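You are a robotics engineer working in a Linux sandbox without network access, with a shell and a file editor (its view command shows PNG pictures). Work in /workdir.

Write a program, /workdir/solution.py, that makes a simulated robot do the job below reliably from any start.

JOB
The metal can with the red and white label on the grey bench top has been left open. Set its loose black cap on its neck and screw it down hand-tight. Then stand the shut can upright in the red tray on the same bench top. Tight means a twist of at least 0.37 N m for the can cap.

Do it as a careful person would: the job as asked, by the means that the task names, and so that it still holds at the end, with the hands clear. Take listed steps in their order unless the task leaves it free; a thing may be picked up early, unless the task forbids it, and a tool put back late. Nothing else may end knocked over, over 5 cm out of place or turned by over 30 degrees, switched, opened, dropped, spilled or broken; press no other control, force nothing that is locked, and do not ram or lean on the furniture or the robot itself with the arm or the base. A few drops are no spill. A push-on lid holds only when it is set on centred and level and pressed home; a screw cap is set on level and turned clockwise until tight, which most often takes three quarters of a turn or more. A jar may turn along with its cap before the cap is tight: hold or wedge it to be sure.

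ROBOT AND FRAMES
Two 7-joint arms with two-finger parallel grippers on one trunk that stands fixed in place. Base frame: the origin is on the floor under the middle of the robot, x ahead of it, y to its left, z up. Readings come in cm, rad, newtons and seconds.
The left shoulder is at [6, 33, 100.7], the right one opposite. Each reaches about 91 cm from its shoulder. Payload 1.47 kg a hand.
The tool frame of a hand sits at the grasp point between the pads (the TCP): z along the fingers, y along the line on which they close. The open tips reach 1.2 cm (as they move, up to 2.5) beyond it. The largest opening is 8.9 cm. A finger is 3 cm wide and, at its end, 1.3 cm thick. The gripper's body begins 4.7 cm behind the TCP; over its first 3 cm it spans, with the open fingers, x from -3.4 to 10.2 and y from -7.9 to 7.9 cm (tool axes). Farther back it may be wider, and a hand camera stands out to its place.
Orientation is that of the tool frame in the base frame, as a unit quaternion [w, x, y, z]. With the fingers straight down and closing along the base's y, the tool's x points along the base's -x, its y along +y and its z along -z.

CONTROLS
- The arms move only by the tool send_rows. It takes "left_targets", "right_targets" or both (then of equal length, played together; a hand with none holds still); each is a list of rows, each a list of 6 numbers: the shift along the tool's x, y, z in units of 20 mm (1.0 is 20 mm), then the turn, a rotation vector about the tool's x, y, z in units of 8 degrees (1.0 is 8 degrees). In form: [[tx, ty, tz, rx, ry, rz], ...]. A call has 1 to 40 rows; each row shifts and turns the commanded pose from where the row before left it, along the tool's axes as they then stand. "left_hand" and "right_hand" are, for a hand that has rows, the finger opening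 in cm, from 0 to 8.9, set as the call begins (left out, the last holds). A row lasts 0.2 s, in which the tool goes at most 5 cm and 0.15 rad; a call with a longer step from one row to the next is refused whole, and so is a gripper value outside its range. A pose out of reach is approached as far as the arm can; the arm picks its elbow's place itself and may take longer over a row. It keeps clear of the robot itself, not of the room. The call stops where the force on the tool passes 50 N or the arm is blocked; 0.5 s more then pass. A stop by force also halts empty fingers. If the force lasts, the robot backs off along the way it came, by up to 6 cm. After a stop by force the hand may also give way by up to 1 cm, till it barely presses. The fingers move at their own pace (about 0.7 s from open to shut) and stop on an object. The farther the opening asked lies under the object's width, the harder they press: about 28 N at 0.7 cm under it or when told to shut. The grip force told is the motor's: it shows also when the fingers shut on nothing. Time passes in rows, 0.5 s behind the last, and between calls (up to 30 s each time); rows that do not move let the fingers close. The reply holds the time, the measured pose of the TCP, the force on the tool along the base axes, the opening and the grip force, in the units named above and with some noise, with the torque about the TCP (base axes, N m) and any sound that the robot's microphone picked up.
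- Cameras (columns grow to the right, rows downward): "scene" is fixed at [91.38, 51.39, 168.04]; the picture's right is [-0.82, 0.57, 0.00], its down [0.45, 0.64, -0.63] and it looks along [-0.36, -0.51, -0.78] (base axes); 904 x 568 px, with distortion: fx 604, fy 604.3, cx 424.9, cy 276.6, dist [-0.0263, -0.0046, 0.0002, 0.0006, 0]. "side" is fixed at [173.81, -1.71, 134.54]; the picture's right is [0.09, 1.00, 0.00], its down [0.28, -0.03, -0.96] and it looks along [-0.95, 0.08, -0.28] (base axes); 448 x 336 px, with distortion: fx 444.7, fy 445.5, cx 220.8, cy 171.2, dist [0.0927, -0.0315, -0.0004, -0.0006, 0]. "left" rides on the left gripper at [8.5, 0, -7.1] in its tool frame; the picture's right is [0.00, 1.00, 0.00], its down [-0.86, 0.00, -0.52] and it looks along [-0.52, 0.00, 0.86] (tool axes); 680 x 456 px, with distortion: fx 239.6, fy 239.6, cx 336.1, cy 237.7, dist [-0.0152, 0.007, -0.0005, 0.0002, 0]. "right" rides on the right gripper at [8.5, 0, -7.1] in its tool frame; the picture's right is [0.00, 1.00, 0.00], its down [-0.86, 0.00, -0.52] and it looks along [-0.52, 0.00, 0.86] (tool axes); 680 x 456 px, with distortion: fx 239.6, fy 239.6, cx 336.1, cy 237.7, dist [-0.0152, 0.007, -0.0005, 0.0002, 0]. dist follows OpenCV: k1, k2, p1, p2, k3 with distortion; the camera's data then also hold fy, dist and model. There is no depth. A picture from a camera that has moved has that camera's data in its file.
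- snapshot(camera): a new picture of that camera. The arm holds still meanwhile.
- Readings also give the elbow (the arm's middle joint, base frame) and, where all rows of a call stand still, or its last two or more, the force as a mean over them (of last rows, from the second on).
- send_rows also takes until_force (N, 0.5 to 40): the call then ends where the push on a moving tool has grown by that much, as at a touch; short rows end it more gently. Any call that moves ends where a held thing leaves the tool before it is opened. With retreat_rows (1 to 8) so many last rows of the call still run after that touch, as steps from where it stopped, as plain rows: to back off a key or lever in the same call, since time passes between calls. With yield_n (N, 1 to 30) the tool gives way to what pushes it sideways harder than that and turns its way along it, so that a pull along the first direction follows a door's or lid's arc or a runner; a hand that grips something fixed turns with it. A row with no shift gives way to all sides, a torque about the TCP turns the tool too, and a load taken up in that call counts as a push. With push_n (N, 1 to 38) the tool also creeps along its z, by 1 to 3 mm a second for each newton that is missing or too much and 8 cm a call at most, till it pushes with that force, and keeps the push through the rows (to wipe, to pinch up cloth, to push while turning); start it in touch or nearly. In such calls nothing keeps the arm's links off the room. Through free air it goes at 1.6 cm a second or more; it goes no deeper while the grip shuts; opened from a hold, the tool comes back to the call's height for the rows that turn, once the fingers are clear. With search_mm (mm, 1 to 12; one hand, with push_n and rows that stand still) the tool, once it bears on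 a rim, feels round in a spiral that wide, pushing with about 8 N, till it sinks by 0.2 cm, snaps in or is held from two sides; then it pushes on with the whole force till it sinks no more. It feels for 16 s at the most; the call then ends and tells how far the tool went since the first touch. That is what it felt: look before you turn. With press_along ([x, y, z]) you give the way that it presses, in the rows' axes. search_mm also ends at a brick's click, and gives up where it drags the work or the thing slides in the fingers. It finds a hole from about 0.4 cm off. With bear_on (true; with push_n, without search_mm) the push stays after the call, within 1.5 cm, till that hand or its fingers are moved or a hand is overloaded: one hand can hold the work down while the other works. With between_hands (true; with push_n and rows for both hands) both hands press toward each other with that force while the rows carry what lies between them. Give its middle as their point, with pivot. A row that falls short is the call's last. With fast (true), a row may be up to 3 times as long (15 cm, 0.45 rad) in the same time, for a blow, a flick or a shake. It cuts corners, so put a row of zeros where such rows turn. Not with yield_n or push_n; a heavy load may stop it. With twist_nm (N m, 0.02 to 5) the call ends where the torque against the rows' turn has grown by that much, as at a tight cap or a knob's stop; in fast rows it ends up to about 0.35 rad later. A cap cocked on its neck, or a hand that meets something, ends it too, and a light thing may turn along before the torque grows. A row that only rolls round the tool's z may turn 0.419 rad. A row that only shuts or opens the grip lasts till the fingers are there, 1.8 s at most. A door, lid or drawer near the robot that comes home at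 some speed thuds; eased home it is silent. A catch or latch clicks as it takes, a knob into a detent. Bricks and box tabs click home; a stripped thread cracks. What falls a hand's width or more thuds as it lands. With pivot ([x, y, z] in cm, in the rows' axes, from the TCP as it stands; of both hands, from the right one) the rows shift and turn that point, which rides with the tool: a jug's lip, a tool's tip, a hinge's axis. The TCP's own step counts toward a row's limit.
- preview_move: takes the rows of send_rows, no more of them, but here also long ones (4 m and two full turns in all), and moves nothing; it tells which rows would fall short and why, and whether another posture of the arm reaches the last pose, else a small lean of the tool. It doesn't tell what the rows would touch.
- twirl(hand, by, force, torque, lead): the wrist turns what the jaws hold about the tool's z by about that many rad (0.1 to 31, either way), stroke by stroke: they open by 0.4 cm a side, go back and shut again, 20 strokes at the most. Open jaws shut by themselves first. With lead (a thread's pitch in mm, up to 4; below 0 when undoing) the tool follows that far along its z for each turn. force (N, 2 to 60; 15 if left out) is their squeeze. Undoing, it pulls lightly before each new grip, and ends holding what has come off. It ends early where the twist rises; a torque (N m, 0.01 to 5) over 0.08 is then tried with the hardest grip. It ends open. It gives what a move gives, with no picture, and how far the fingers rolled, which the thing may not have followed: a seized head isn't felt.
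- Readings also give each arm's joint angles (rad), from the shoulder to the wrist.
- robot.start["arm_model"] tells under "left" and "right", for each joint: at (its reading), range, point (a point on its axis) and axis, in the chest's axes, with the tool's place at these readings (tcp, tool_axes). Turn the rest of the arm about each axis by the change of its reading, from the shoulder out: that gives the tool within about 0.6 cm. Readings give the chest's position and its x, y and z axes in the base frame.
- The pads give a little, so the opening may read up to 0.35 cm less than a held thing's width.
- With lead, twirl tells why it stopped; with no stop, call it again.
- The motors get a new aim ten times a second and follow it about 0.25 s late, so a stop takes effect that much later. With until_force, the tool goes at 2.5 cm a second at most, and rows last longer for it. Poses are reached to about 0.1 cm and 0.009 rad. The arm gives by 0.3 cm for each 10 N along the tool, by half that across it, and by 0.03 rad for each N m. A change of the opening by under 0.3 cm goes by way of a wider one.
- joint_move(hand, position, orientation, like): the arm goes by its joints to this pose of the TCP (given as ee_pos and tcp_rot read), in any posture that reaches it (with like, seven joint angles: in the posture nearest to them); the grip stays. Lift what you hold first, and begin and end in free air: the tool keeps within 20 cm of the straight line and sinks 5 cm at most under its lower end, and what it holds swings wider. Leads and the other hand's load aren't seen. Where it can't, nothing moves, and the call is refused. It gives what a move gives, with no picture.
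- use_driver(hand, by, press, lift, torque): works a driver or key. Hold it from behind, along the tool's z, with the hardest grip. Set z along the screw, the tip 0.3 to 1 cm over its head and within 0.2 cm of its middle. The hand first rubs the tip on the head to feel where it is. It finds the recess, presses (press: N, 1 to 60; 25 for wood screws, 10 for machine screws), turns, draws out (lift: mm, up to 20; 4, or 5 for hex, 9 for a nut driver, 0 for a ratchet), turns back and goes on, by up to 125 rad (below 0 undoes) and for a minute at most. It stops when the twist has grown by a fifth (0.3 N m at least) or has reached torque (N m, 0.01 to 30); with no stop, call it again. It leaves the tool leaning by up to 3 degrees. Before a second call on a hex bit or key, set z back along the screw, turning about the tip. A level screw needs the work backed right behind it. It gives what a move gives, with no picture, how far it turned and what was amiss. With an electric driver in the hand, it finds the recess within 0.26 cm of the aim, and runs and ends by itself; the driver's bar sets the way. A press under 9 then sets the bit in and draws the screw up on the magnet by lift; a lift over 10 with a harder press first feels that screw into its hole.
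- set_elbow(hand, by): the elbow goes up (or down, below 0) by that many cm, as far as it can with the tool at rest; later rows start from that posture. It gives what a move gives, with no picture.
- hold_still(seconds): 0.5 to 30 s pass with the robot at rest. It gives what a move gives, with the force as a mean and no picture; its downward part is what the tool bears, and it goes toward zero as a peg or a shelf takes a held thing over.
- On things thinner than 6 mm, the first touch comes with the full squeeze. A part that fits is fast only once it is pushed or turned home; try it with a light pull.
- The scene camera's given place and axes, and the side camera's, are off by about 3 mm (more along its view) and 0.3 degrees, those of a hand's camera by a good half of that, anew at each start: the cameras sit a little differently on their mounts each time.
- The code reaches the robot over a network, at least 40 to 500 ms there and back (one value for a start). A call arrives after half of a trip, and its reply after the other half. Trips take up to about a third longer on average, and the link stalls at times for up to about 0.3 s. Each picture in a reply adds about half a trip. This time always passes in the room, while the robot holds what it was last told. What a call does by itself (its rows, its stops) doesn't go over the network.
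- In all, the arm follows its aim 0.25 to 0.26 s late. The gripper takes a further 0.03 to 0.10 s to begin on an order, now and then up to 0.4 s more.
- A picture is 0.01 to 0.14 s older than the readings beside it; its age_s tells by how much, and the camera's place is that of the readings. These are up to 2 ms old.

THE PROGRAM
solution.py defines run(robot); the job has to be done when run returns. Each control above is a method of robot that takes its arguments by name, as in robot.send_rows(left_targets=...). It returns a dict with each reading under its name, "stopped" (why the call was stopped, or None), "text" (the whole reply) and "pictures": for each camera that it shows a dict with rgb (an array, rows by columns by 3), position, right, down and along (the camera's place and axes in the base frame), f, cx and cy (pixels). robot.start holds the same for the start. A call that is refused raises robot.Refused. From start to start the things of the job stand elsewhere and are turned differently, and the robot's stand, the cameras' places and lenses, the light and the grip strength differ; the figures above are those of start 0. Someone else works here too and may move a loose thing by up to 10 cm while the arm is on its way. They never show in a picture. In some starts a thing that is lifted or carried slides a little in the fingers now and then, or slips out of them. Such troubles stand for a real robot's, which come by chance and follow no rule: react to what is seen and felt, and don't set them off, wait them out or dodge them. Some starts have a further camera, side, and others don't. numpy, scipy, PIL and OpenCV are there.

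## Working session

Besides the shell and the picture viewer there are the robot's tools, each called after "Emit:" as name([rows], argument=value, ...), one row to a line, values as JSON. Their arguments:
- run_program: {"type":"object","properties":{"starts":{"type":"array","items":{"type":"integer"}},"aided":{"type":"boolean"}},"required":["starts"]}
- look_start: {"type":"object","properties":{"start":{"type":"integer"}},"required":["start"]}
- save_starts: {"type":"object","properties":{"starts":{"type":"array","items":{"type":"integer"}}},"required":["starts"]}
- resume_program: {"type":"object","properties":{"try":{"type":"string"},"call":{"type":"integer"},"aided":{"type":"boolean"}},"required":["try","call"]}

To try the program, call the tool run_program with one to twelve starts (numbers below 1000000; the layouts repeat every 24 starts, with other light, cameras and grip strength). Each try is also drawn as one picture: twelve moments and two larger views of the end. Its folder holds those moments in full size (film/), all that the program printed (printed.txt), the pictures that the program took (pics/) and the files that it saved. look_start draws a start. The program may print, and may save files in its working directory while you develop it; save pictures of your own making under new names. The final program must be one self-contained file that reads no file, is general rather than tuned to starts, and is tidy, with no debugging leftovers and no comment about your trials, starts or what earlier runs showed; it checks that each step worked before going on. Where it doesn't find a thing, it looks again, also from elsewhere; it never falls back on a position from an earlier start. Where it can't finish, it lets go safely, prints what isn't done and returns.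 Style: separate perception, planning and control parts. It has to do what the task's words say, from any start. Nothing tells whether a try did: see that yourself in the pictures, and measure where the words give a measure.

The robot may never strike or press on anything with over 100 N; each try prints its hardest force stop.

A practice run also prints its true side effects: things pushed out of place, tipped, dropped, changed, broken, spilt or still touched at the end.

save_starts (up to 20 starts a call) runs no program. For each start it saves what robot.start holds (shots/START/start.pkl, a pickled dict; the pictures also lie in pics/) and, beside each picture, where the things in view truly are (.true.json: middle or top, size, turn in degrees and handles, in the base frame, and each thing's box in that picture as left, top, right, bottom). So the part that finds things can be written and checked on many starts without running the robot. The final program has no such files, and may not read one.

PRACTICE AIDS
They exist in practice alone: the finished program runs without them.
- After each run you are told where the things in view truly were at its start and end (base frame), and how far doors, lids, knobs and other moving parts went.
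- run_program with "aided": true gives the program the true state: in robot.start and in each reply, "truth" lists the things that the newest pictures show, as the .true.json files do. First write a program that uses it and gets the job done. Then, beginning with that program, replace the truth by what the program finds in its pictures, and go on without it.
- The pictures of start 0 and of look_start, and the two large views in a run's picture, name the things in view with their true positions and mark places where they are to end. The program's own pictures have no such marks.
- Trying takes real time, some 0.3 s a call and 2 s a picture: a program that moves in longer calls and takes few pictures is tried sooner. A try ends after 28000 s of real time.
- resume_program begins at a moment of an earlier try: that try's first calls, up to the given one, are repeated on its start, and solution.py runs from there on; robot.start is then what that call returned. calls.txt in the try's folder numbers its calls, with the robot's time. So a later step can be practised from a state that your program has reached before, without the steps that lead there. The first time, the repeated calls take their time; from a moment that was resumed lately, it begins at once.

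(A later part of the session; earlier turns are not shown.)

```bash
cd /workdir/dev; cat p4_control.py; cat debug.py; cat exp26.py
```

```text
# -------------------------------------------------------------------------------------- control

class Setback(Exception):
    """A step has not gone as planned."""


class Slip(Setback):
    """A held thing has slid far in the fingers, or out of them."""


def required(found, trouble):
    if found is None:
        raise Setback(trouble)
    return found


class Hand:
    """One arm with its gripper and its camera."""

    STILL = [0.0] * 6
    ELBOW_OUT = [-1.7, 1.5, 2.4, 2.0, -1.2, 1.5, 0.0]   # joint angles
    MOST_SLIDE = 6.0   # by which a held can may have sunk in the fingers

    def __init__(self, robot, readings, side, reach):
        self.robot, self.readings, self.side, self.reach = robot, readings, side, reach
        self.mount = camera_mount(robot.start["pictures"][side], self.position, self.rotation)
        self.taken_at = None   # the pose in which it took what it holds
        self.taken_width = 0.0  # the opening then
        self.highest = 0.0     # how high it has carried that

    def reading(self, name):
        return np.array(self.readings[f"{self.side}_{name}"])

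    @property
    def position(self):
        return self.reading("ee_pos")

    @property
    def rotation(self):
        return Rotation.from_quat(np.roll(self.reading("tcp_rot"), -1)).as_matrix()

    @property
    def pose(self):
        heading, tilt, rise = Rotation.from_matrix(self.rotation * [1, -1, -1]).as_euler("ZXY", degrees=True)
        return Pose(self.position, self.reach.unwound(heading, self.position), -rise, tilt)

    @property
    def width(self):
        return float(self.reading("width"))

    def look(self):
        picture = self.robot.snapshot(camera=self.side)["pictures"][self.side]
        place, axes = self.mount
        return View(picture, self.position + self.rotation @ place, axes @ self.rotation.T)

    def call(self, control, **arguments):
        """Runs one of the robot's controls; returns why it stopped early, or None."""
        reply = getattr(self.robot, control)(**arguments)
        self.readings.update(reply)
        return reply["stopped"]

    def send(self, rows, opening=None, **options):
        if opening is not None:
            options[f"{self.side}_hand"] = opening
        for first in range(0, len(rows), 40):
            stopped = self.call("send_rows", **{f"{self.side}_targets": rows[first:first + 40]}, **options)
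            if stopped:
                return stopped
        return None

    def rows(self, way, step):
        """The rows that lead straight from pose to pose, at most step cm each."""
        rows, frame = [], self.rotation
        for start, goal in zip((self.pose, *way), way):
            count = 1 + int(max(np.linalg.norm(goal.position - start.position) / step,
                                np.linalg.norm(goal.angles - start.angles) / max(6.5, step)))
            shift = (goal.position - start.position) / count
            for angles in np.linspace(start.angles, goal.angles, count + 1)[1:]:
                turn = Rotation.from_matrix(frame.T @ hand_rotation(*angles))
                rows.append([*(shift @ frame / 2), *(turn.as_rotvec(degrees=True) / 8)])
                frame = hand_rotation(*angles)
        return np.array(rows).tolist()

    def swing_to(self, pose, like):
        """Goes to a pose by its joints, into the posture nearest to those joint angles."""
        rotation = Rotation.from_matrix(pose.rotation)
        self.call("joint_move", hand=self.side, position=pose.position.tolist(),
                  orientation=np.roll(rotation.as_quat(), 1).tolist(), like=like)

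    def rest(self, pose):
        """Takes up the posture with the elbow out at the side, which keeps the wrist well bent."""
        self.swing_to(pose, self.ELBOW_OUT)
        drop = self.reading("elbow")[2] - self.reach.shoulder[2] - 3.5
        if abs(drop) > 2:
            self.call("set_elbow", hand=self.side, by=-drop)

    def can_follow(self, way):
        preview = self.robot.preview_move(**{f"{self.side}_targets": self.rows(way, step=25)})
        return "every row is in reach" in preview["text"]

    def line_up(self, start, *way):
        """Goes to start, in free air, in a posture from which the arm can follow the whole way."""
        if start.lean < 70:
            self.move(start)
            if self.can_follow(way):
                return
        outward = np.radians(self.reach.heading_to(start.position)) * (1 if self.side == "right" else -1)
        for swivel in (0.0, -0.9, 0.9):   # with the elbow up, as level fingers need it
            with suppress(self.robot.Refused):
                self.swing_to(start, [outward + swivel, 0.5, -swivel, 1.5, 0.0, 0.5, 0.0])
                if self.can_follow(way):
                    return
        raise Setback(f"the {self.side} arm cannot follow the planned way")

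    def move(self, *way, step=3.0, **options):
        """Goes straight from pose to pose; returns why it stopped early, or None."""
        return self.send(self.rows(way, step), **options)

    def go(self, *way, within=0.4, **options):
        """Goes along the poses and makes sure that it is at the last, still holding what it held."""
        goal = way[-1]
        if self.taken_at:
            self.highest = max(self.highest, *(pose.position[2] for pose in way))
        for poses in [way] + 4 * [[goal]]:
            stopped = self.move(*poses, **options)
            self.check_hold()
            miss = np.linalg.norm(goal.position - self.position)
            if stopped or miss < within or miss > 3:
                break
        if miss > within + 0.3:
            raise Setback(f"the {self.side} hand did not get through: {stopped or 'out of reach'}")

    def has_slipped(self):
        return self.taken_at is not None and self.width < self.taken_width - 0.6

    def check_hold(self):
        if self.has_slipped():
            raise Slip(f"what the {self.side} hand held has slipped")

    def touch_down(self, depth):
        """Sinks gently by at most that depth; tells if it met something."""
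        return self.move(self.pose.shifted(up=-depth), step=0.3, until_force=3) is not None

    def take(self, widths, thing):
        """Shuts the fingers and makes sure that they hold something of about that width."""
        self.send([self.STILL] * 4, opening=0.0)
        if not widths[0] < self.width < widths[1]:
            raise Setback(f"the {self.side} hand missed the {thing}")
        self.taken_at, self.taken_width, self.highest = self.pose, self.width, self.position[2]

    def let_go(self):
        self.taken_at = None
        self.send([self.STILL] * 3, opening=OPEN if self.width > HALF_OPEN - 1 else HALF_OPEN)

    def put_down(self, pose, slack):
        """Lowers what it holds and lets go if it comes to stand within slack of the hand's pose."""
        self.move(pose.shifted(up=-slack), step=0.5, until_force=3)
        self.check_hold()
        slide = self.position[2] - pose.position[2]
        if not -slack + 0.1 < slide < self.MOST_SLIDE:
            raise Setback("it did not come to stand where it should")
        self.let_go()
        if slide > 2.0:
            raise Slip(f"what the {self.side} hand held had slid by {slide:.0f} cm")

    def put_back(self):
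        """Sets down what it still holds and lets go: where it took it, or close by if it hangs low."""
        if self.taken_at and self.width > 1.0 and self.highest > self.taken_at.position[2]:
            goal, distance = self.taken_at, apart(self.position, self.taken_at.position)
            if self.has_slipped() and distance > 3:
                aside = (self.position - goal.position) * [1, 1, 0] * (1 - 3 / distance)
                goal = replace(goal, position=goal.position + aside)
            self.move(self.pose.at_height(self.highest), step=1.0)
            self.move(goal.at_height(self.highest), step=2.0)
            if self.width > 1.0:
                self.move(goal.shifted(up=-0.5), step=0.5, until_force=3)
        if self.taken_at or self.width < HALF_OPEN - 1:
            self.let_go()


class Job:
    """The steps of the job, and the choice of the next one."""

    MOST_ROUNDS, MOST_REPEATS = 20, 3
    FREE_AIR = 30.0   # over the bench: from this height on, an arm may swing by its joints
    VIEWPOINTS = [{"right": Pose(np.array([54.0, -20.0, 116.0]), 15, 42),
                   "left": Pose(np.array([54.0, 24.0, 116.0]), -10, 42)},
                  {"right": Pose(np.array([66.0, -32.0, 116.0]), 10, 35),
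                   "left": Pose(np.array([52.0, 44.0, 116.0]), -5, 42)},
                  {"right": Pose(np.array([52.0, -2.0, 116.0]), 25, 42),
                   "left": Pose(np.array([68.0, 36.0, 116.0]), 0, 35)},
                  {"right": Pose(np.array([54.0, -42.0, 116.0]), 10, 42),
                   "left": Pose(np.array([70.0, 4.0, 116.0]), -15, 38)}]
    RESTS = {"right": Pose(np.array([50.0, -48.0, 118.0]), 25, 45),
             "left": Pose(np.array([50.0, 48.0, 118.0]), -25, 45)}
    CAP_WIDTHS, BODY_WIDTHS, WALL_WIDTHS = (3.8, 4.5), (7.2, 8.3), (0.2, 1.5)
    SEAT_HEADING, SEATED_HEIGHT = 75.0, 15.9   # the hand's heading; the height of the cap's foot
    MEETINGS = [(69.0, -2.0), (72.0, 2.0), (66.0, -5.0)]   # x and y at which the cap may change hands
    MEETING_HEIGHT, MEETING_HEADING = 32.0, 55.0

    def __init__(self, robot):
        self.robot = robot
        self.planner = Planner(robot.start)
        readings = dict(robot.start)
        self.hands = {side: Hand(robot, readings, side, self.planner.reach[side])
                      for side in ("right", "left")}
        self.left, self.right = self.hands["left"], self.hands["right"]
        self.bench = self.edge = None
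        self.tight = False
        self.set_down = False   # whether the can was last set down gently
        self.tray_home = None   # where the tray stood before it was shifted, by a slipping can or a hand
        self.undone = "the cap is not screwed tight and the can is not in the tray"

    def run(self):
        setbacks = []
        self.clear_hands()
        for _ in range(self.MOST_ROUNDS):
            try:
                if not self.next_step(self.survey()):
                    print("Done: the can is shut tight and stands in the tray.")
                    return
                setbacks.clear()
            except (Setback, self.robot.Refused) as setback:
                print(f"Setback: {setback}")
                if not isinstance(setback, Slip):
                    setbacks.append(str(setback))
            self.clear_hands()
            if setbacks and setbacks.count(setbacks[-1]) == self.MOST_REPEATS:
                break
        print(f"Not done: {self.undone}.")

    def next_step(self, scene):
        """Takes the step that the scene calls for; tells if there was one."""
        home = self.tray_home or scene.tray
        if scene.can_axis is not None:
            self.undone = "the shut can lies on its side on the bench, not in the tray"
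            self.right_can(scene)
        elif scene.cap is not None or not self.tight:
            self.undone = "the cap is not screwed tight and the can is not in the tray"
            if scene.cap_axis is not None:
                self.topple_cap(scene)
            elif self.planner.work_room(scene, scene.can, scene.cap):
                self.shut_can(scene)
            else:
                self.make_room(scene)
        elif not (scene.tray.contains(scene.can) and self.set_down):
            self.undone = "the can is shut tight, but it does not stand in the tray"
            self.move_can(scene, required(self.planner.next_place_for_shut_can(scene),
                                          "there is no way into the tray"))
        elif apart(scene.tray.centre, home.centre) > 3 or abs(tray_turn(scene.tray, home)) > 18:
            self.undone = "the shut can stands in the tray, but the tray is not back in its place"
            self.move_tray(scene, home)
        else:
            return False
        return True

    def clear_hands(self):
        """Both hands let go, draw back along their fingers and go to rest, each on its own side."""
        for side, hand in self.hands.items():
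            try:
                hand.put_back()
                if self.bench is not None and hand.position[2] < self.bench + self.FREE_AIR - 1:
                    hand.move(hand.pose.shifted(back=8), step=1.5)
                    hand.move(hand.pose.shifted(up=max(self.bench + 25 - hand.position[2], 0)))
                    hand.move(self.RESTS[side], opening=OPEN)
                hand.rest(self.RESTS[side])
            except self.robot.Refused as refusal:
                print(f"The {side} hand could not go to rest: {refusal}")

    def line_up(self, side, *way):
        """Brings a hand over the first pose of its way, the other one at rest unless it is holding."""
        hand, other = (self.left, self.right) if side == "left" else (self.right, self.left)
        if not other.taken_at:
            other.go(self.RESTS[other.side])
        hand.line_up(self.planner.raised(side, way[0], self.bench + self.FREE_AIR), *way)
        return hand

    # ---- looking

    def survey(self):
        """Finds all things, from further viewpoints if the first don't show them."""
        views = []
        for viewpoints in self.VIEWPOINTS:
            for side, hand in self.hands.items():
                hand.go(viewpoints[side])
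            views += [hand.look() for hand in self.hands.values()]
            if self.bench is None:
                self.bench = find_bench_height(views)
                if self.bench is None:
                    continue
                first_views = [View(picture) for picture in self.robot.start["pictures"].values()]
                self.edge = find_front_edge(views + first_views, self.bench)
            scene = read_scene(views, self.bench, self.edge, last_resort=viewpoints is self.VIEWPOINTS[-1])
            if scene is not None:
                return scene
        raise Setback("could not find the can, its cap or the tray")

    @staticmethod
    def confirm(view, looks, place, thing):
        """Where the view shows a thing, provided that it is still about at that place."""
        found = find_thing([view], looks, place[2], near=place, height_spread=0.1)
        if found is None or apart(found, place) > 1.2:
            raise Setback(f"the {thing} is no longer where it was")
        return found

    # ---- moving things

    def make_room(self, scene):
        """Moves the can or the cap so that both hands can work on the can."""
        planner = self.planner
        place = planner.work_place(scene, scene.cap)
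        if place is None and scene.cap is not None:
            place = required(planner.work_place(scene, None), "there is no room to work in")
            parking_places = planner.parking_places(scene, place)
            shift = planner.cap_shift(scene, parking_places)
            if shift is not None:
                self.move_cap(scene, *shift)
< truncated lines 318-370 >
...pose(spot, back=12), grasp.pose(spot, back=4), opening=HALF_OPEN, step=2.0)
        hand.go(grasp.pose(spot), step=0.5, until_force=4)
        hand.take(self.WALL_WIDTHS, "tray")
        hand.go(goal.shifted(up=0.3), step=0.5, until_force=10)
        hand.let_go()

    def take_cap(self, grasp, cap, above):
        """Picks the cap up, coming from the pose above, and feels the bench; returns where it lay."""
        hand = self.hands[grasp.side]
        hand.go(above, opening=HALF_OPEN)
        cap = self.confirm(hand.look(), LOOSE_CAP, cap, "cap")
        hand.go(grasp.pose(cap, back=5), step=2.0)
        cap = self.confirm(hand.look(), LOOSE_CAP, cap, "cap")
        hand.go(grasp.pose(cap, back=0.3), within=0.15, step=0.5, until_force=3)
        if not hand.touch_down(1.5):
            raise Setback("the fingers did not reach the bench")
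        felt_bench = hand.position[2] - HALF_OPEN_TIP_REACH
        hand.go(hand.pose.shifted(up=0.4), within=0.15)
        hand.take(self.CAP_WIDTHS, "cap")
        if grasp.lean == 0:
            self.bench = felt_bench
        return cap

    def move_cap(self, scene, grasp, goal):
        above = grasp.pose(scene.cap, back=self.planner.CAP_CARRY_HEIGHT)
        hand = self.line_up(grasp.side, above, grasp.pose(scene.cap), grasp.pose(goal))
        cap = self.take_cap(grasp, scene.cap, above)
        there = replace(hand.pose, position=hand.position + goal - cap)
        hand.go(hand.pose.shifted(up=CLEARANCE), step=0.5)
        hand.go(there.shifted(up=CLEARANCE), step=1.5)
        hand.put_down(there, slack=0.6)

    # ---- shutting the can

    def shut_can(self, scene):
        self.tight = False
        hold = self.planner.hold_grasp(scene, scene.can, scene.cap)
        can = self.take_can(hold, scene)
        if scene.cap is None:
            can = self.look_down_on(can, SHUT_CAN)
        else:
            blocks = tray_blocks(scene.tray) + can_blocks(can) + holding_hand_blocks(can, hold.heading)
            grasp = required(self.planner.upright_cap_grasp(scene.cap, blocks, least_room=0.7),
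                             "no room round the cap")
            above = Pose(self.planner.overhead(scene.cap), grasp.heading)
            can = self.look_down_on(can, OPEN_CAN, above, grasp.pose(scene.cap), above,
                                    grasp.pose(can, up=CAN_HEIGHT))
            cap = self.take_cap(grasp, scene.cap, above)
            can[2] = cap[2] = self.bench
            upturned = looks_upturned(self.right.look(), cap)
            overhang = cap - self.right.position
            overhang -= (overhang @ self.right.rotation[:, 1]) * self.right.rotation[:, 1]
            on_rim = Pose(can + CAN_HEIGHT * UP - overhang, grasp.heading)
            self.right.go(above, on_rim.shifted(up=1.5), step=3.5)
            if upturned:
                self.turn_cap_over(can, on_rim, above, hold)
                return
            self.seat_cap(can, on_rim, overhang)
        self.screw_cap(can)
        self.tight = True

    def look_down_on(self, can, looks, *onward):
        """The can's place, as the upright right hand sees it with its camera straight above."""
        beside = can - self.right.mount[0][0] * unit(self.SEAT_HEADING)
        lookout = Pose(self.planner.overhead(beside), self.SEAT_HEADING)
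        hand = self.line_up("right", lookout, *onward, Pose(can + CAN_HEIGHT * UP, self.SEAT_HEADING))
        hand.go(lookout, within=0.25, step=2.0)
        return self.confirm(hand.look(), looks, can, "can")

    def seat_cap(self, can, on_rim, overhang):
        """Lowers the held cap till it sits over the neck; overhang leads from the TCP to its foot."""
        hand = self.right
        for _ in range(2):
            hand.move(on_rim.shifted(up=-1.2), step=0.5, until_force=3)
            hand.send([hand.STILL] * 5, push_n=8, search_mm=5)
            hand.check_hold()
            expected = hand.position + overhang
            height = cap_foot_height(hand.look(), expected) or expected[2]
            if height - can[2] < self.SEATED_HEIGHT + 0.45:
                hand.let_go()
                return
            hand.go(hand.pose.at_height(on_rim.position[2] + 1.5), step=0.5)
            if height - expected[2] > 0.5:
                break
            hand.go(on_rim.shifted(up=1.5), within=0.12, step=0.5)
        raise Setback("the cap did not go over the neck")

    def screw_cap(self, can):
        """Runs the seated cap down its thread, then tightens it while the twist is measured."""
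        hand = self.right
        grip = can + (self.SEATED_HEIGHT - 0.1 + TIP_REACH) * UP
        hand.go(Pose(grip, self.SEAT_HEADING), within=0.15, step=0.5)
        if not any(hand.call("twirl", hand="right", by=2 * np.pi, force=20, torque=0.3, lead=4)
                   for _ in range(3)):
            raise Setback("the cap turns without getting tight")
        hand.go(Pose(grip - 0.25 * UP, self.SEAT_HEADING), within=0.15, opening=HALF_OPEN)
        hand.take(self.CAP_WIDTHS, "cap")
        twist = 0.0
        for _ in range(20):
            hand.send([[0, 0, 0, 0, 0, 3 / 8]] + [hand.STILL] * 3)
            twist = max(twist, hand.reading("torque")[2])
            if twist > AIMED_TORQUE:
                break
        shut = can + (SHUT_HEIGHT - CAP_HEIGHT) * UP
        height = cap_foot_height(hand.look(), shut) or shut[2]
        hand.let_go()
        if twist < TIGHT_TORQUE + 0.1:
            raise Setback(f"the twist rose to only {twist:.2f} N m")
        if height > shut[2] + 0.5:
            raise Setback("the cap has jammed before it was right down")
        print(f"The cap is tightened to {twist:.2f} N m.")

    # ---- righting what has fallen

    def right_can(self, scene):
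        """Stands the lying can up or, where no hand can do that yet, shifts the can or the tray."""
        planner, short = self.planner, self.planner.SHORT_OF_AXIS
        plan = planner.lying_can_way(scene)
        if plan is None:
            self.tray_home = self.tray_home or scene.tray
            self.move_tray(scene, required(planner.tray_aside(scene), "the lying can cannot be grasped"))
            return
        grasp, way = plan
        lookout = grasp.pose(scene.can, back=13)
        hand = self.line_up_for_can(grasp, lookout, grasp.pose(scene.can, short), *way)
        hand.go(lookout, opening=OPEN)
        can, grasp.heading, support = fit_lying_can([hand.look()], scene.can, grasp.heading, 10)
        if support.max() < 0.5 or apart(can, scene.can) > 1.5:
            raise Setback("the can is no longer where it was")
        hand.go(grasp.pose(can, back=7), within=0.15)
        hand.go(grasp.pose(can, short), within=0.2, step=1.0, until_force=4)
        hand.take(self.BODY_WIDTHS, "can")
        hand.go(*way[:-1], within=0.7, step=1.5)
        hand.put_down(way[-1], slack=0.8)

    def topple_cap(self, scene):
        """Pushes a cap that stands on its rim over, with the tips of the shut fingers."""
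        grasp, start = required(self.planner.toppling_way(scene), "no room round the cap")
        way = [grasp.pose(start, back=8, up=3), grasp.pose(start, up=3), grasp.pose(scene.cap, up=3)]
        hand = self.line_up(grasp.side, *way)
        hand.go(way[0], opening=0.0)
        hand.go(*way[1:], step=0.5, until_force=5)

    def turn_cap_over(self, can, on_rim, above, hold):
        """Turns over the upturned cap that the right hand holds, and lays it back on the bench.

        The right hand leaves it on the can's mouth; the left one takes it from there and hands it
        back, closed side first. above is the right hand's pose over the cap's place on the bench.
        """
        right, on_bench = self.right, self.right.taken_at
        grasp = pinch("left", hold.heading, 60, 0.15)
        right.put_down(on_rim, slack=0.6)
        right.go(right.pose.shifted(up=3.0))
        for place in self.MEETINGS:
            self.clear_hands()
            try:
                self.take_cap_off_mouth(grasp, can + CAN_HEIGHT * UP)
                self.pass_cap(grasp, np.append(place, self.bench + self.MEETING_HEIGHT))
                break
            except (Setback, self.robot.Refused) as setback:
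                if isinstance(setback, Slip) or place is self.MEETINGS[-1]:
                    raise
        right.taken_at = on_bench
        self.line_up("right", above, on_bench)
        right.go(above, on_bench.shifted(up=CLEARANCE))
        right.put_down(on_bench, slack=0.6)

    def take_cap_off_mouth(self, grasp, mouth):
        hand = self.line_up(grasp.side, grasp.pose(mouth, back=8), grasp.pose(mouth))
        hand.go(grasp.pose(mouth, back=8), opening=HALF_OPEN, within=0.15)
        seen = find_thing([hand.look()], LOOSE_CAP, mouth[2], near=mouth)
        cap = mouth if seen is None else seen
        hand.go(grasp.pose(cap, back=5), within=0.15)
        hand.go(grasp.pose(cap), within=0.2, step=1.0, until_force=3)
        hand.take(self.CAP_WIDTHS, "cap")
        hand.go(grasp.pose(cap, up=10))

    def pass_cap(self, grasp, place):
        """The left hand, turned on its side, offers the cap to the right one at that place."""
        left, right = self.left, self.right
        meeting = Pose(place, self.MEETING_HEADING, 90.0)
        closed_side = -grasp.position(np.zeros(3)) @ grasp.rotation   # in the left hand's tool frame
        offer = Pose(meeting.shifted(back=CAP_HEIGHT - TIP_REACH).position,
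                     meeting.heading + 180 + grasp.lean, lean=90.0, tilt=-90.0)
        offer.position -= offer.rotation @ closed_side
        left.go(Pose(place - (5.0, 0.0, 2.5), -25.0, grasp.lean))
        left.swing_to(offer, left.ELBOW_OUT)
        try:
            left.check_hold()
            right.line_up(meeting.shifted(back=14), meeting)
            right.go(meeting.shifted(back=5), within=0.15, opening=HALF_OPEN)
            right.go(meeting, within=0.2, step=1.0, until_force=3)
            right.take(self.CAP_WIDTHS, "cap")
            left.let_go()
        finally:
            right.move(right.pose.shifted(back=10), step=1.5)
            left.rest(self.RESTS["left"])


def run(robot):
    Job(robot).run()


# ---- development wrapper
import pickle, time, traceback
np.set_printoptions(precision=2, suppress=True, linewidth=200)
_LOG = []
_OUT = open('log.txt', 'w'); _print = print
def dbg(*a): _print(*a, file=_OUT, flush=True)
def print(*a): _print(*a); dbg(*a)
class _Spy:
    def __init__(s, robot):
        s.r = robot; s.start = robot.start; s.Refused = robot.Refused; s.known = {}; s.n = 0; s.last = dict(robot.start); s.said = {}
        s.note(robot.start)
    def note(s, rep):
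        for t in rep.get('truth', []) or []:
            if 'can' in t['name'] or 'red parts' in t['name']:
                s.known[t['name']] = t
                key = (t['centre'], t.get('tilt'), t.get('yaw'))
                old = s.said.get(t['name'])
                if old is None or np.abs(np.subtract(old[0], key[0])).max() > 0.15 or abs((old[1] or 0) - (key[1] or 0)) > 1 or abs(((old[2] or 0) - (key[2] or 0) + 180) % 360 - 180) > 2:
                    s.said[t['name']] = key; dbg('        TRUE', t['name'][-8:], *key)
    def __getattr__(s, name):
        def f(**kw):
            s.n += 1
            try: rep = getattr(s.r, name)(**kw)
            except s.Refused as e:
                dbg('  REFUSED', name, np.round(kw.get('position', 0), 1), str(e)[:260]); s.n -= 1; raise
            if name == 'snapshot':
                p = dict(rep['pictures'][kw['camera']]); p['rgb'] = cv2.imencode('.png', p['rgb'])[1]
                dbg(f'  #{s.n} snap', kw['camera']); s.note(rep)
                _LOG.append(dict(n=s.n, cam=kw['camera'], pic=p, truth=dict(s.known), read={k: v for k, v in s.last.items() if k.startswith(('left_', 'right_'))}))
                return rep
            if name == 'preview_move':
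                s.n -= 1; dbg('      preview', rep['text'][:300].replace('\n', ' ')); return rep
            s.last = rep
            h = kw.get('hand') or ('left' if 'left_targets' in kw else 'right')
            opts = {k: v for k, v in kw.items() if not k.endswith('targets') and k not in ('hand', 'position', 'orientation', 'like')}
            extra = [l for l in rep['text'].split('\n') if 'sound' in l.lower() or 'heard' in l.lower() or name == 'twirl' and not l.startswith(('left_', 'right_', 'chest', 't:'))]
            dbg(f"  #{s.n} [{rep['t']:.0f}] {h[0]} {name[:5]} {len(kw.get(h + '_targets', []))} {opts or ''} p={np.array(rep[h + '_ee_pos'])} F={np.array(rep[h + '_wrist_force']).round(0)} Tz={rep[h + '_torque'][2]} w={rep[h + '_width']} q={np.array(rep[h + '_joint angles']).round(1)} ez={rep[h + '_elbow'][2]:.0f} {str(rep['stopped'] or '')[:90]} {extra or ''}")
            s.note(rep)
            return rep
        return f
def _traced(name):
    g = globals()[name]
    def f(*a, **k):
        t0 = time.process_time(); out = g(*a, **k)
        dbg(f'      {name} ->', out, f'({time.process_time() - t0:.1f}s)')
        return out
    globals()[name] = f
for _n in ('read_scene', 'find_bench_height', 'cap_foot_height', 'refine_can_from_side', 'find_thing', 'find_tray', 'tray_has_moved', 'shut_can_hangs_low', 'looks_upturned', 'find_cap_on_rim', 'find_lying_can'): _traced(_n)
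def _step(name):
    g = getattr(Job, name)
    def f(*a, **k):
        dbg('==', name); return g(*a, **k)
    setattr(Job, name, f)
for _n in [n for n in ('survey', 'move_can', 'move_cap', 'move_tray', 'take_can', 'take_cap', 'seat_cap', 'screw_cap', 'clear_hands', 'right_can', 'turn_cap_over', 'pass_cap', 'topple_cap') if hasattr(Job, n)]: _step(_n)
_run = run
def run(robot):
    try:
        (globals().get('experiment') or _run)(_Spy(robot))
    finally:
        pickle.dump(dict(log=_LOG, start={k: v for k, v in robot.start.items() if k != 'truth'}), open('data.pkl', 'wb'))
def experiment(spy):
    job=Job(spy); rng=np.random.default_rng(int(abs(spy.start['left_ee_pos'][0]*100)))
    go=job.right.go; n=[0]
    def fake_go(*way,**kw):
        h=job.right
        if kw.get('step')==3.5 and h.taken_at and spy.known['can cap']['tilt']<20 and n[0]<4 and not getattr(job,'had',0):
            rows=h.rows(way,3.5); k=int(rng.integers(4,7))
            h.send(rows[:k]); p=h.position
            h.send(rows[k:k+2]+[h.STILL]*8,opening=HALF_OPEN); spy.hold_still(seconds=3)
            h.taken_at=None; n[0]+=1
            print('DROP row',k,'of',len(rows),'at',p)
            raise Slip('fake')
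        if spy.known.get('can cap',{}).get('tilt',0)>20 and not getattr(job,'had',0):
            job.had=1; print('CAP',spy.known['can cap']['centre'],spy.known['can cap']['tilt'])
        go(*way,**kw)
    job.right.go=fake_go
    pc=job.pass_cap
    def pass_cap(*a):
        pc(*a); h=job.right
        spy.snapshot(camera='right'); t=spy.known['can cap']
        print('PASSED w',h.width,'cap in tool',(np.array(t['centre'])-h.position)@h.rotation,'tilt',t['tilt'])
    job.pass_cap=pass_cap
    job.run()
```

```bash
cd /workdir/dev; cat p0_head.py p3_plan.py
```

```text
"""Screw the loose cap onto the can, then stand the can in the red tray.

The left hand holds the can on the bench, where the right hand can reach its neck from straight
above; the right hand sets the cap on and screws it tight; the left hand then carries the can to
the tray. The scene is surveyed anew between the steps, and the next step follows from what is seen,
so a thing that has been moved or has slipped is found again, and righted if it has fallen over.

Lengths are in cm, in the base frame; angles are in degrees.
"""
from contextlib import suppress
from dataclasses import dataclass, replace
from itertools import product

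import cv2
import numpy as np
from scipy import ndimage
from scipy.spatial.transform import Rotation

# ----------------------------------------------------------------------------- things and robot

CAN_RADIUS, CAN_HEIGHT, SHUT_HEIGHT = 4.0, 16.8, 17.2
COLLAR_RADIUS, NECK_RADIUS, MOUTH_RADIUS = 2.15, 1.83, 1.6
CAP_RADIUS, CAP_HEIGHT = 2.1, 1.6
# Profiles of the round things: the radius and the height of each edge.
BODY_PROFILE = [(CAN_RADIUS, 0.6), (CAN_RADIUS, 11.6), (NECK_RADIUS, 15.0)]
NECK_PROFILE = [(NECK_RADIUS, 15.2), (NECK_RADIUS, CAN_HEIGHT)]
CAP_PROFILE = [(2.06, 0.0), (2.06, 1.4), (1.9, CAP_HEIGHT)]
SHUT_TOP_PROFILE = [(COLLAR_RADIUS, 14.95), (2.06, SHUT_HEIGHT - 0.2), (1.9, SHUT_HEIGHT)]
TRAY_HALF, TRAY_FOOT_HALF, TRAY_HEIGHT, TRAY_FLOOR = (12.0, 8.0), (11.3, 7.3), 8.5, 0.4

USUAL_BENCH_HEIGHT = 80.0                     # first guess; the height is then measured
BENCH_AREA = ((42.0, 104.0), (-62.0, 72.0))   # x and y ranges searched for things

OPEN, HALF_OPEN = 8.9, 6.2          # finger openings
TIP_REACH, HALF_OPEN_TIP_REACH = 2.35, 2.07   # beyond the TCP: shut on the cap, and half open
PAD_HALF_WIDTH = 1.5
CLEARANCE = 1.3                     # kept under a thing that is carried
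TIGHT_TORQUE, AIMED_TORQUE = 0.37, 0.6  # N m

UP = np.array([0.0, 0.0, 1.0])


def unit(heading):
    """The level unit vector with this heading."""
    angle = np.radians(heading)
    return np.stack([np.cos(angle), np.sin(angle), 0.0 * angle], -1)


def heading_of(vector):
    return np.degrees(np.arctan2(vector[1], vector[0]))


def apart(a, b):
    """Distance between two places, seen from above."""
    return float(np.hypot(a[0] - b[0], a[1] - b[1]))


# ------------------------------------------------------------------------------------- planning

def hand_rotation(heading, lean, tilt=0.0):
    """Fingers down (lean 0) to level (lean 90) toward heading, with the camera on the outer side.

    tilt turns the hand sideways, about the level line with that heading.
    """
    return Rotation.from_euler("ZXY", [heading, tilt, -lean], degrees=True).as_matrix() * [1, -1, -1]


@dataclass
class Pose:
    position: np.ndarray
    heading: float
    lean: float = 0.0
    tilt: float = 0.0

    @property
    def angles(self):
        return np.array([self.heading, self.lean, self.tilt])

    @property
    def rotation(self):
        return hand_rotation(*self.angles)

    def shifted(self, back=0.0, up=0.0):
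        return replace(self, position=self.position - back * self.rotation[:, 2] + up * UP)

    def at_height(self, height):
        return self.shifted(up=height - self.position[2])


class Reach:
    """How far one arm can stretch, from the lengths of its links."""

    def __init__(self, start, side):
        model = start["arm_model"][side]
        points, tcp = np.array(model["point"]), np.array(model["tcp"])
        fingers = np.array(model["tool_axes"])[2]
        self.shoulder = points[0] @ np.array(start["chest axes"]) + start["chest position"]
        self.length = np.linalg.norm(points[3] - points[1]) + np.linalg.norm(points[5] - points[3])
        self.hand_length = (tcp - points[5]) @ fingers
        self.wrist_offset = np.linalg.norm(np.cross(tcp - points[5], fingers))

    def heading_to(self, place):
        return heading_of(place - self.shoulder)

    def unwound(self, heading, place):
        """The same heading, told within half a turn of the arm's own toward that place."""
        forward = self.heading_to(place)
        return forward + (heading - forward + 180) % 360 - 180

    def spare(self, position, fingers=-UP):
        """The stretch that is left with the TCP there and the fingers in that direction."""
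        back = self.shoulder - position + self.hand_length * fingers
        across = np.linalg.norm(np.cross(back, fingers)) - self.wrist_offset
        return self.length - np.hypot(back @ fingers, across)


@dataclass
class Block:
    """An obstacle that rises from the bench; its plan is a rectangle, grown by a radius."""
    centre: np.ndarray
    height: float
    radius: float = 0.0
    half: tuple = (0.0, 0.0)
    heading: float = 0.0

    def distance(self, points):
        offset = points - self.centre
        plan = np.abs(offset @ np.array([unit(self.heading), unit(self.heading + 90)]).T) - self.half
        beside = np.linalg.norm(np.maximum(plan, 0), axis=-1) + np.minimum(plan.max(-1), 0)
        return np.maximum(beside - self.radius, offset[..., 2] - self.height)


def can_blocks(can, axis=None):
    """The can as an obstacle: upright, or on its side with its axis at that heading."""
    if axis is not None:
        half = (SHUT_HEIGHT / 2, CAN_RADIUS)
        return [Block(can + half[0] * unit(axis), 2 * CAN_RADIUS, half=half, heading=axis)]
    return [Block(can, 13.0, CAN_RADIUS), Block(can, 14.5, 3.1), Block(can, SHUT_HEIGHT, COLLAR_RADIUS)]


def cap_blocks(cap):
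    return [] if cap is None else [Block(cap, CAP_HEIGHT, CAP_RADIUS)]


def tray_blocks(tray):
    return [Block(tray.centre, TRAY_HEIGHT, half=TRAY_HALF, heading=tray.heading)]


def wall_blocks(tray):
    return [Block(tray.centre + (TRAY_HALF[turn % 2] - 0.5) * unit(tray.heading + 90 * turn), TRAY_HEIGHT,
                  half=(0.5, TRAY_HALF[1 - turn % 2]), heading=tray.heading + 90 * turn)
            for turn in range(4)]


def holding_hand_blocks(can, heading):
    return [Block(can - back * unit(heading), height, half=half, heading=heading)
            for back, height, half in ((0.0, 9.0, (1.6, 5.6)), (5.5, 10.0, (3.0, 7.9)),
                                       (17.0, 18.0, (12.5, 5.3)))]


def hand_points(opening):
    """Points that fill the gripper, in the tool frame."""
    inner, knuckle = opening / 2, min(7.9, opening / 2 + 4.1)
    boxes = [((-1.6, 1.6), (inner, inner + 1.3), (-3.0, 1.5)),   # finger
             ((-1.6, 1.6), (inner, knuckle), (-8.0, -3.0)),      # its linkage
             ((-3.7, 3.7), (0.0, 5.3), (-15.0, -4.7)),           # body
             ((-6.0, -3.7), (0.0, 2.2), (-12.5, -7.9)),          # box on the body
             ((3.7, 10.2), (0.0, 2.3), (-12.0, -4.7)),           # camera
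             ((-4.5, 4.5), (0.0, 5.0), (-28.0, -15.0))]          # wrist
    half = np.vstack([np.stack(np.meshgrid(*[np.linspace(a, b, int((b - a) / 2.5) + 2) for a, b in box]),
                               -1).reshape(-1, 3) for box in boxes])
    return np.vstack([half, half * [1, -1, 1]])


HAND_POINTS = {opening: hand_points(opening) for opening in (OPEN, HALF_OPEN)}


def gap(points, blocks):
    return min((float(block.distance(points).min()) for block in blocks), default=np.inf)


def hand_gap(positions, rotation, opening, blocks):
    return gap(np.array(positions)[:, None] + HAND_POINTS[opening] @ rotation.T, blocks)


@dataclass
class Grasp:
    side: str
    heading: float
    lean: float
    height: float        # of the TCP over the thing's foot
    short: float = 0.0   # by how much the TCP stays short of the thing's axis
    tilt: float = 0.0
    room: float = 0.0    # between the hand and what stands nearby

    @property
    def rotation(self):
        return hand_rotation(self.heading, self.lean, self.tilt)

    def pose(self, foot, back=0.0, up=0.0):
        position = foot + self.height * UP - self.short * unit(self.heading)
        return Pose(position, self.heading, self.lean, self.tilt).shifted(back, up)

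    def position(self, foot, back=0.0, up=0.0):
        return self.pose(foot, back, up).position


def pinch(side, heading, lean, lowest):
    """A grasp from above in which the fingers' lowest corners come down to that height."""
    sine, cosine = np.sin(np.radians(lean)), np.cos(np.radians(lean))
    return Grasp(side, heading, lean, lowest + TIP_REACH * cosine + PAD_HALF_WIDTH * sine, 0.9 * sine)


def best_of(scored, least_room):
    """The grasp with the highest score among those that leave that much room, or None."""
    roomy = [(grasp.room + score, grasp) for score, grasp in scored if grasp.room > least_room]
    return max(roomy, key=lambda pair: pair[0])[1] if roomy else None


class Planner:
    """Chooses grasps, places and ways."""

    LEAST_ROOM, AMPLE_ROOM, LEAST_SPARE = 1.2, 3.5, 1.0
    HOLD_HEIGHT, HOLD_LEAN, CAN_APPROACH = 7.0, 83.0, 10.0
    CARRY_HEIGHT, CARRY_HEIGHT_IN_TRAY, CARRY_LEANS = 10.2, 11.0, (55, 60, 65, 70, 75, 80)
    TRAY_LIFT, BESIDE_TRAY = TRAY_HEIGHT + 3.5, 22.0
    CAP_CARRY_HEIGHT, CAP_HOVER_HEIGHT, RIGHTING_HEIGHT = 22.3, 20.8, 13.5   # of the TCP over the bench
    SHORT_OF_AXIS = 0.6   # where the TCP stays on the can's body

    def __init__(self, start):
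        self.reach = {side: Reach(start, side) for side in ("left", "right")}
        self.awkward_grasps = []   # of the can: those that the arm has turned out not to get to

    def is_awkward(self, grasp):
        return any(other.side == grasp.side
                   and abs(other.heading - grasp.heading) + abs(other.lean - grasp.lean) < 8
                   for other in self.awkward_grasps)

    def carry_grasp(self, scene, goal):
        """A grasp of the can's body with which a hand can take it to goal, or None."""
        into_tray, lift = scene.tray.contains(goal), self.carry_height(scene, goal)
        height = self.CARRY_HEIGHT_IN_TRAY if scene.tray.contains(scene.can) else self.CARRY_HEIGHT
        blocks, scored = tray_blocks(scene.tray) + cap_blocks(scene.cap), []
        for side, reach in self.reach.items():
            farther = max(scene.can, goal, key=lambda place: apart(place, reach.shoulder))
            for lean in self.CARRY_LEANS[:2] if into_tray else self.CARRY_LEANS:
                for turn in range(-50, 51, 10):
                    grasp = Grasp(side, reach.heading_to(farther) + turn, lean, height, self.SHORT_OF_AXIS)
                    spare = min(reach.spare(grasp.position(place, up=up), grasp.rotation[:, 2])
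                                for place in (scene.can, goal) for up in (0, lift))
                    if spare < self.LEAST_SPARE or self.is_awkward(grasp):
                        continue
                    way = [grasp.position(place, share * self.CAN_APPROACH) for share in (0.0, 0.5, 1.0)
                           for place in ([scene.can] if into_tray else [scene.can, goal])]
                    if not into_tray:
                        way += [grasp.position(place, up=lift) for place in np.linspace(scene.can, goal, 6)]
                    grasp.room = min(hand_gap(way, grasp.rotation, OPEN, blocks), self.LEAST_ROOM + 1)
                    across = abs(farther[1] - reach.shoulder[1])
                    scored.append((0.2 * min(spare, 6) - 0.02 * (abs(turn) + across) - 0.03 * lean, grasp))
        return best_of(scored, 0.4)

    def hold_grasp(self, scene, can, cap):
        """The left hand's grasp of the can's body from the side, or None."""
        blocks = tray_blocks(scene.tray) + cap_blocks(cap)
        reach, scored = self.reach["left"], []
        for heading in range(-45, 1, 5):
            grasp = Grasp("left", heading, self.HOLD_LEAN, self.HOLD_HEIGHT)
            way = [grasp.position(can, share * self.CAN_APPROACH) for share in (0.0, 0.5, 1.0)]
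            wrist = grasp.position(can, reach.hand_length)
            cramped = can[0] - 0.3 * heading < 64.5   # close to the trunk, the arm has to come from the side
            if (reach.spare(way[0], grasp.rotation[:, 2]) > self.LEAST_SPARE and wrist[0] < scene.edge - 8
                    and not cramped and not self.is_awkward(grasp)):
                grasp.room = min(hand_gap(way, grasp.rotation, OPEN, blocks), self.AMPLE_ROOM)
                scored.append((-0.02 * abs(heading + 25), grasp))
        return best_of(scored, self.LEAST_ROOM)

    def raised(self, side, pose, height):
        """The pose lifted to that height, and drawn toward the shoulder as far as the reach asks."""
        reach, pose = self.reach[side], pose.at_height(height)
        while reach.spare(pose.position, pose.rotation[:, 2]) < self.LEAST_SPARE:
            pose = replace(pose, position=pose.position - 0.25 * unit(reach.heading_to(pose.position)))
        return pose

    def overhead(self, place):
        """The nearest to straight above a place that the upright right hand gets, higher than the can."""
        return self.raised("right", Pose(place, 0.0), place[2] + self.CAP_CARRY_HEIGHT).position

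    def upright_cap_grasp(self, cap, blocks, least_room=LEAST_ROOM):
        """The right hand's grasp of the cap from straight above, or None."""
        reach, scored = self.reach["right"], []
        if reach.spare(cap + 6 * UP) < self.LEAST_SPARE:
            return None
        for turn in range(-135, 136, 15):
            grasp = pinch("right", reach.heading_to(cap) + turn, 0, 0.1)
            way = np.linspace(grasp.position(cap), self.overhead(cap), 3)
            grasp.room = min(hand_gap(way, grasp.rotation, HALF_OPEN, blocks), self.AMPLE_ROOM)
            scored.append((-0.003 * abs(turn), grasp))
        return best_of(scored, least_room)

    def shifting_cap_grasp(self, scene, goal):
        """A grasp, leaning if need be, with which a hand can take the cap to goal, or None."""
        blocks, scored = tray_blocks(scene.tray) + can_blocks(scene.can), []
        for side, reach in self.reach.items():
            for lean in (0, 15, 25, 35, 45):
                for turn in range(-135, 136, 15) if lean == 0 else range(-60, 61, 15):
                    grasp = pinch(side, reach.heading_to(scene.cap) + turn, lean, 0.15)
                    way = [*np.linspace(grasp.position(scene.cap), grasp.position(goal), 4),
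                           grasp.position(scene.cap, 6), grasp.position(goal, 6)]
                    if min(reach.spare(p + 2 * UP, grasp.rotation[:, 2]) for p in way) > self.LEAST_SPARE:
                        grasp.room = min(hand_gap(way, grasp.rotation, HALF_OPEN, blocks), self.AMPLE_ROOM)
                        scored.append((-0.003 * abs(turn) - 0.03 * lean, grasp))
        return best_of(scored, 0.7 * self.LEAST_ROOM)

    def toppling_way(self, scene):
        """How a hand is held to push the cap off its rim, and from which place it starts; or None."""
        starts = [scene.cap + 4.5 * unit(scene.cap_axis + turn) for turn in (0, 180)]
        ways = [(self.shifting_cap_grasp(replace(scene, cap=start), scene.cap), start) for start in starts]
        return min((way for way in ways if way[0]), key=lambda way: way[1][0], default=None)

    def work_room(self, scene, can, cap):
        """The least room that the hands have if the can is shut at this place; None if it can't be."""
        if self.reach["right"].spare(can + self.CAP_HOVER_HEIGHT * UP) < self.LEAST_SPARE:
            return None
        if cap is not None and apart(can, cap) < 10:
            return None
        hold = self.hold_grasp(scene, can, cap)
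        if hold is None or cap is None:
            return hold and hold.room
        blocks = tray_blocks(scene.tray) + can_blocks(can) + holding_hand_blocks(can, hold.heading)
        pick = self.upright_cap_grasp(cap, blocks)
        return pick and min(pick.room, hold.room)

    def forgives_error(self, scene, place, cap):
        """Tells if the can may be shut even if it is set down a little off that place."""
        return all(self.work_room(scene, place + 0.4 * unit(heading), cap) for heading in (0, 90, 180, 270))

    def work_place(self, scene, cap):
        """The best place for shutting the can with the cap lying there, or None."""
        scored = []
        for depth, y in product(np.arange(CAN_RADIUS + 1, CAN_RADIUS + 8), np.arange(-30.0, 10.0)):
            place = np.array([scene.edge + depth, y, scene.bench])
            spare = self.reach["right"].spare(place + self.CAP_HOVER_HEIGHT * UP)
            if spare > self.LEAST_SPARE and gap(place, tray_blocks(scene.tray)) > CAN_RADIUS + 3:
                way = apart(scene.can, place) + apart(place, scene.tray.centre)
                scored.append((0.6 * min(depth, 8.0) + 0.5 * min(spare, 2.0) - 0.04 * way, place))
        best, best_score = None, -np.inf
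        for score, place in sorted(scored, key=lambda pair: -pair[0]):
            if score + self.AMPLE_ROOM <= best_score:
                break
            room = self.work_room(scene, place, cap) or 0.0
            if (room > self.LEAST_ROOM + 0.5 and score + room > best_score
                    and self.forgives_error(scene, place, cap)):
                best, best_score = place, score + room
        return best

    def parking_places(self, scene, work_place):
        """Places for the cap beside the work place, the nearest to the cap first."""
        places = [np.array([scene.edge + depth, work_place[1] - aside, scene.bench])
                  for depth in (6.0, 8.0, 10.0) for aside in (16.0, 19.0, 22.0)]
        places = [place for place in places if self.reach["right"].spare(place + 6 * UP) > 2.0
                  and self.forgives_error(scene, work_place, place)]
        return sorted(places, key=lambda place: apart(place, scene.cap) - 1.5 * place[0])

    def cap_shift(self, scene, parking_places):
        """A grasp of the cap and the first parking place to which it can be taken, or None."""
        return next(((grasp, place) for place in parking_places
                     if (grasp := self.shifting_cap_grasp(scene, place))), None)

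    def free_place_for_can(self, scene, parking_places):
        """The nearest place for the can that lets the cap get to a parking place, or None."""
        places = [scene.can + distance * unit(heading)
                  for distance in (4, 8, 12, 16, 22) for heading in range(0, 360, 20)]
        return next((place for place in places
                     if scene.edge + CAN_RADIUS + 1.5 < place[0] < max(scene.can[0], scene.edge + 20)
                     and gap(place, tray_blocks(scene.tray)) > CAN_RADIUS + 2 and apart(place, scene.cap) > 12
                     and self.cap_shift(replace(scene, can=place), parking_places[:3])
                     and self.carry_grasp(scene, place)), None)

    def carry_height(self, scene, goal):
        """How high the can has to be lifted to go straight to goal."""
        way = np.linspace(scene.can, goal, 30)

        def crosses(blocks):
            return gap(way, blocks) < min(CAN_RADIUS + 1.0, gap(scene.can, blocks) - 0.3)

        if crosses(wall_blocks(scene.tray)):
            return self.TRAY_LIFT
        return CLEARANCE + CAP_HEIGHT * crosses(cap_blocks(scene.cap))

    def next_place_for_shut_can(self, scene):
        """The tray if the can stands beside it, else a place beside it, or None."""
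        tray = scene.tray
        if apart(scene.can, tray.centre) < self.BESIDE_TRAY and self.carry_grasp(scene, tray.floor_centre):
            return tray.floor_centre
        places = [tray.centre + distance * unit(heading)
                  for distance in np.arange(14.0, self.BESIDE_TRAY - 1) for heading in range(100, 300, 10)]
        places = [place for place in places if place[0] > scene.edge + CAN_RADIUS + 2
                  and gap(place, tray_blocks(tray)) > CAN_RADIUS + 3]
        places.sort(key=lambda place: apart(place, tray.centre) + 0.2 * apart(place, scene.can)
                    - 0.5 * min(place[0] - scene.edge, 15) + self.carry_height(scene, place))
        return next((place for place in places if self.carry_grasp(scene, place)
                     and self.carry_grasp(replace(scene, can=place), tray.floor_centre)), None)

    def lying_grasps(self, scene, along, leans):
        """The grasps of the lying can that far from its foot, the easiest first."""
        scored = []
        for (side, reach), lean, tilt in product(self.reach.items(), leans, (0, -20, 20)):
            grasp = Grasp(side, reach.unwound(scene.can_axis, scene.can), lean, CAN_RADIUS, -along, tilt)
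            way = [grasp.position(scene.can, back) for back in (self.SHORT_OF_AXIS, 5, 10, 15)]
            spare = min(reach.spare(position, grasp.rotation[:, 2]) for position in way)
            turn = abs(grasp.heading - reach.heading_to(scene.can))
            if (spare > self.LEAST_SPARE and turn < 170 and not self.is_awkward(grasp)
                    and hand_gap(way, grasp.rotation, OPEN, tray_blocks(scene.tray)) > 0.4):
                scored.append((0.3 * min(spare, 6) - 0.02 * (abs(tilt) + abs(lean)) - 0.01 * turn, grasp))
        return [grasp for _, grasp in sorted(scored, key=lambda pair: -pair[0])]

    @staticmethod
    def open_places(scene):
        """Places well clear of the bench's edge and of the tray, the nearest to the can first."""
        places = [np.array([scene.edge + depth, y, scene.bench])
                  for depth in (13, 17) for y in range(-30, 37, 6)]
        return sorted((place for place in places if gap(place, tray_blocks(scene.tray)) > 9),
                      key=lambda place: apart(place, scene.can))

    def free_way(self, scene, grasp, goal, height):
        """The way on which a hand takes the lying can, that high, to the pose goal; or None."""
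        reach, start = self.reach[grasp.side], grasp.pose(scene.can, self.SHORT_OF_AXIS)
        can = laid_body(scene.can, scene.can_axis, CAN_RADIUS, BODY_PROFILE + SHUT_TOP_PROFILE)
        points = np.vstack([HAND_POINTS[OPEN], (can - start.position) @ start.rotation])
        steps = np.linspace([*start.position, *start.angles], [*goal.position, *goal.angles], 9)
        way = [self.raised(grasp.side, Pose(step[:3], *step[3:]), scene.bench + height) for step in steps]
        free = all(reach.spare(pose.position, pose.rotation[:, 2]) >= self.LEAST_SPARE
                   and gap(pose.position + points @ pose.rotation.T, tray_blocks(scene.tray)) > 0.4
                   for pose in way + [goal, goal.shifted(back=8)])
        return way + [goal] if free else None

    def righting_way(self, scene):
        """A grasp of the lying can and the way on which it stands the can up, or None."""
        for grasp, place in product(self.lying_grasps(scene, self.CARRY_HEIGHT, (-20, -30)),
                                    self.open_places(scene)):
            heading = self.reach[grasp.side].heading_to(place)
            goal = Pose(place + self.CARRY_HEIGHT * UP, heading, grasp.lean + 90).shifted(self.SHORT_OF_AXIS)
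            if way := self.free_way(scene, grasp, goal, self.RIGHTING_HEIGHT):
                return grasp, way
        return None

    def drawing_way(self, scene):
        """A grasp of the lying can and the way on which it lays the can ready for righting, or None."""
        for grasp, turn, place in product(self.lying_grasps(scene, 2.5, (0, 15, 30)),
                                          (0, -45, 45, -80, 80), self.open_places(scene)):
            axis = grasp.heading + turn
            foot = place - SHUT_HEIGHT / 2 * unit(axis)
            goal = replace(grasp, heading=axis).pose(foot, self.SHORT_OF_AXIS)
            way = self.free_way(scene, grasp, goal, CAN_RADIUS + self.SHORT_OF_AXIS + CLEARANCE)
            if way and all(self.righting_way(replace(scene, can=foot + 1.5 * unit(heading), can_axis=axis))
                           for heading in (0, 120, 240)):
                return grasp, way
        return None

    def lying_can_way(self, scene):
        return self.righting_way(scene) or self.drawing_way(scene)

    def tray_aside(self, scene):
        """The tray, shifted a little so that a hand gets at the can that lies against it; or None."""
        trays = [Tray(scene.tray.centre + 4 * unit(heading), scene.tray.heading)
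                 for heading in (90, -90, 45, -45)]
        return next((tray for tray in trays if self.lying_can_way(replace(scene, tray=tray))), None)

    def tray_grasp(self, scene, home):
        """A grasp of a wall with which a hand can draw the tray home, and where it leads; or None."""
        tray, scored = scene.tray, []
        blocks, turn = wall_blocks(tray) + can_blocks(scene.can, scene.can_axis), tray_turn(tray, home)
        for wall, (side, reach) in product(wall_blocks(tray), self.reach.items()):
            for share, lean in product((-1, 0, 1), (0, 15, 30)):
                spot = wall.centre + share * (wall.half[1] - 4.5) * unit(wall.heading + 90)
                goal = home.centre + Rotation.from_euler("z", turn, degrees=True).apply(spot - tray.centre)
                askew = (wall.heading - reach.heading_to(spot)) % 180 - 90
                grasp = Grasp(side, reach.heading_to(spot) + askew, lean, TRAY_HEIGHT - 0.3)
                way = [grasp.position(spot, back) for back in (0, 4, 8, 12)]
                spare = min(reach.spare(place + up * UP, grasp.rotation[:, 2])
                            for place in (way[0], grasp.position(goal)) for up in (0, 8))
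                if spare > self.LEAST_SPARE + 1:
                    grasp.room = min(hand_gap(way, grasp.rotation, HALF_OPEN, blocks), 2.0)
                    score = grasp.room + 0.1 * min(spare, 10) - 0.02 * (abs(askew) + lean + spot[0])
                    end = replace(grasp, heading=grasp.heading + turn).pose(goal)
                    if grasp.room > 0.8:
                        scored.append((score, (grasp, spot, end)))
        return max(scored, key=lambda pair: pair[0])[1] if scored else None


def tray_turn(tray, home):
    """By how much the tray has to turn to stand as it did at home."""
    return (home.heading - tray.heading + 90) % 180 - 90
```

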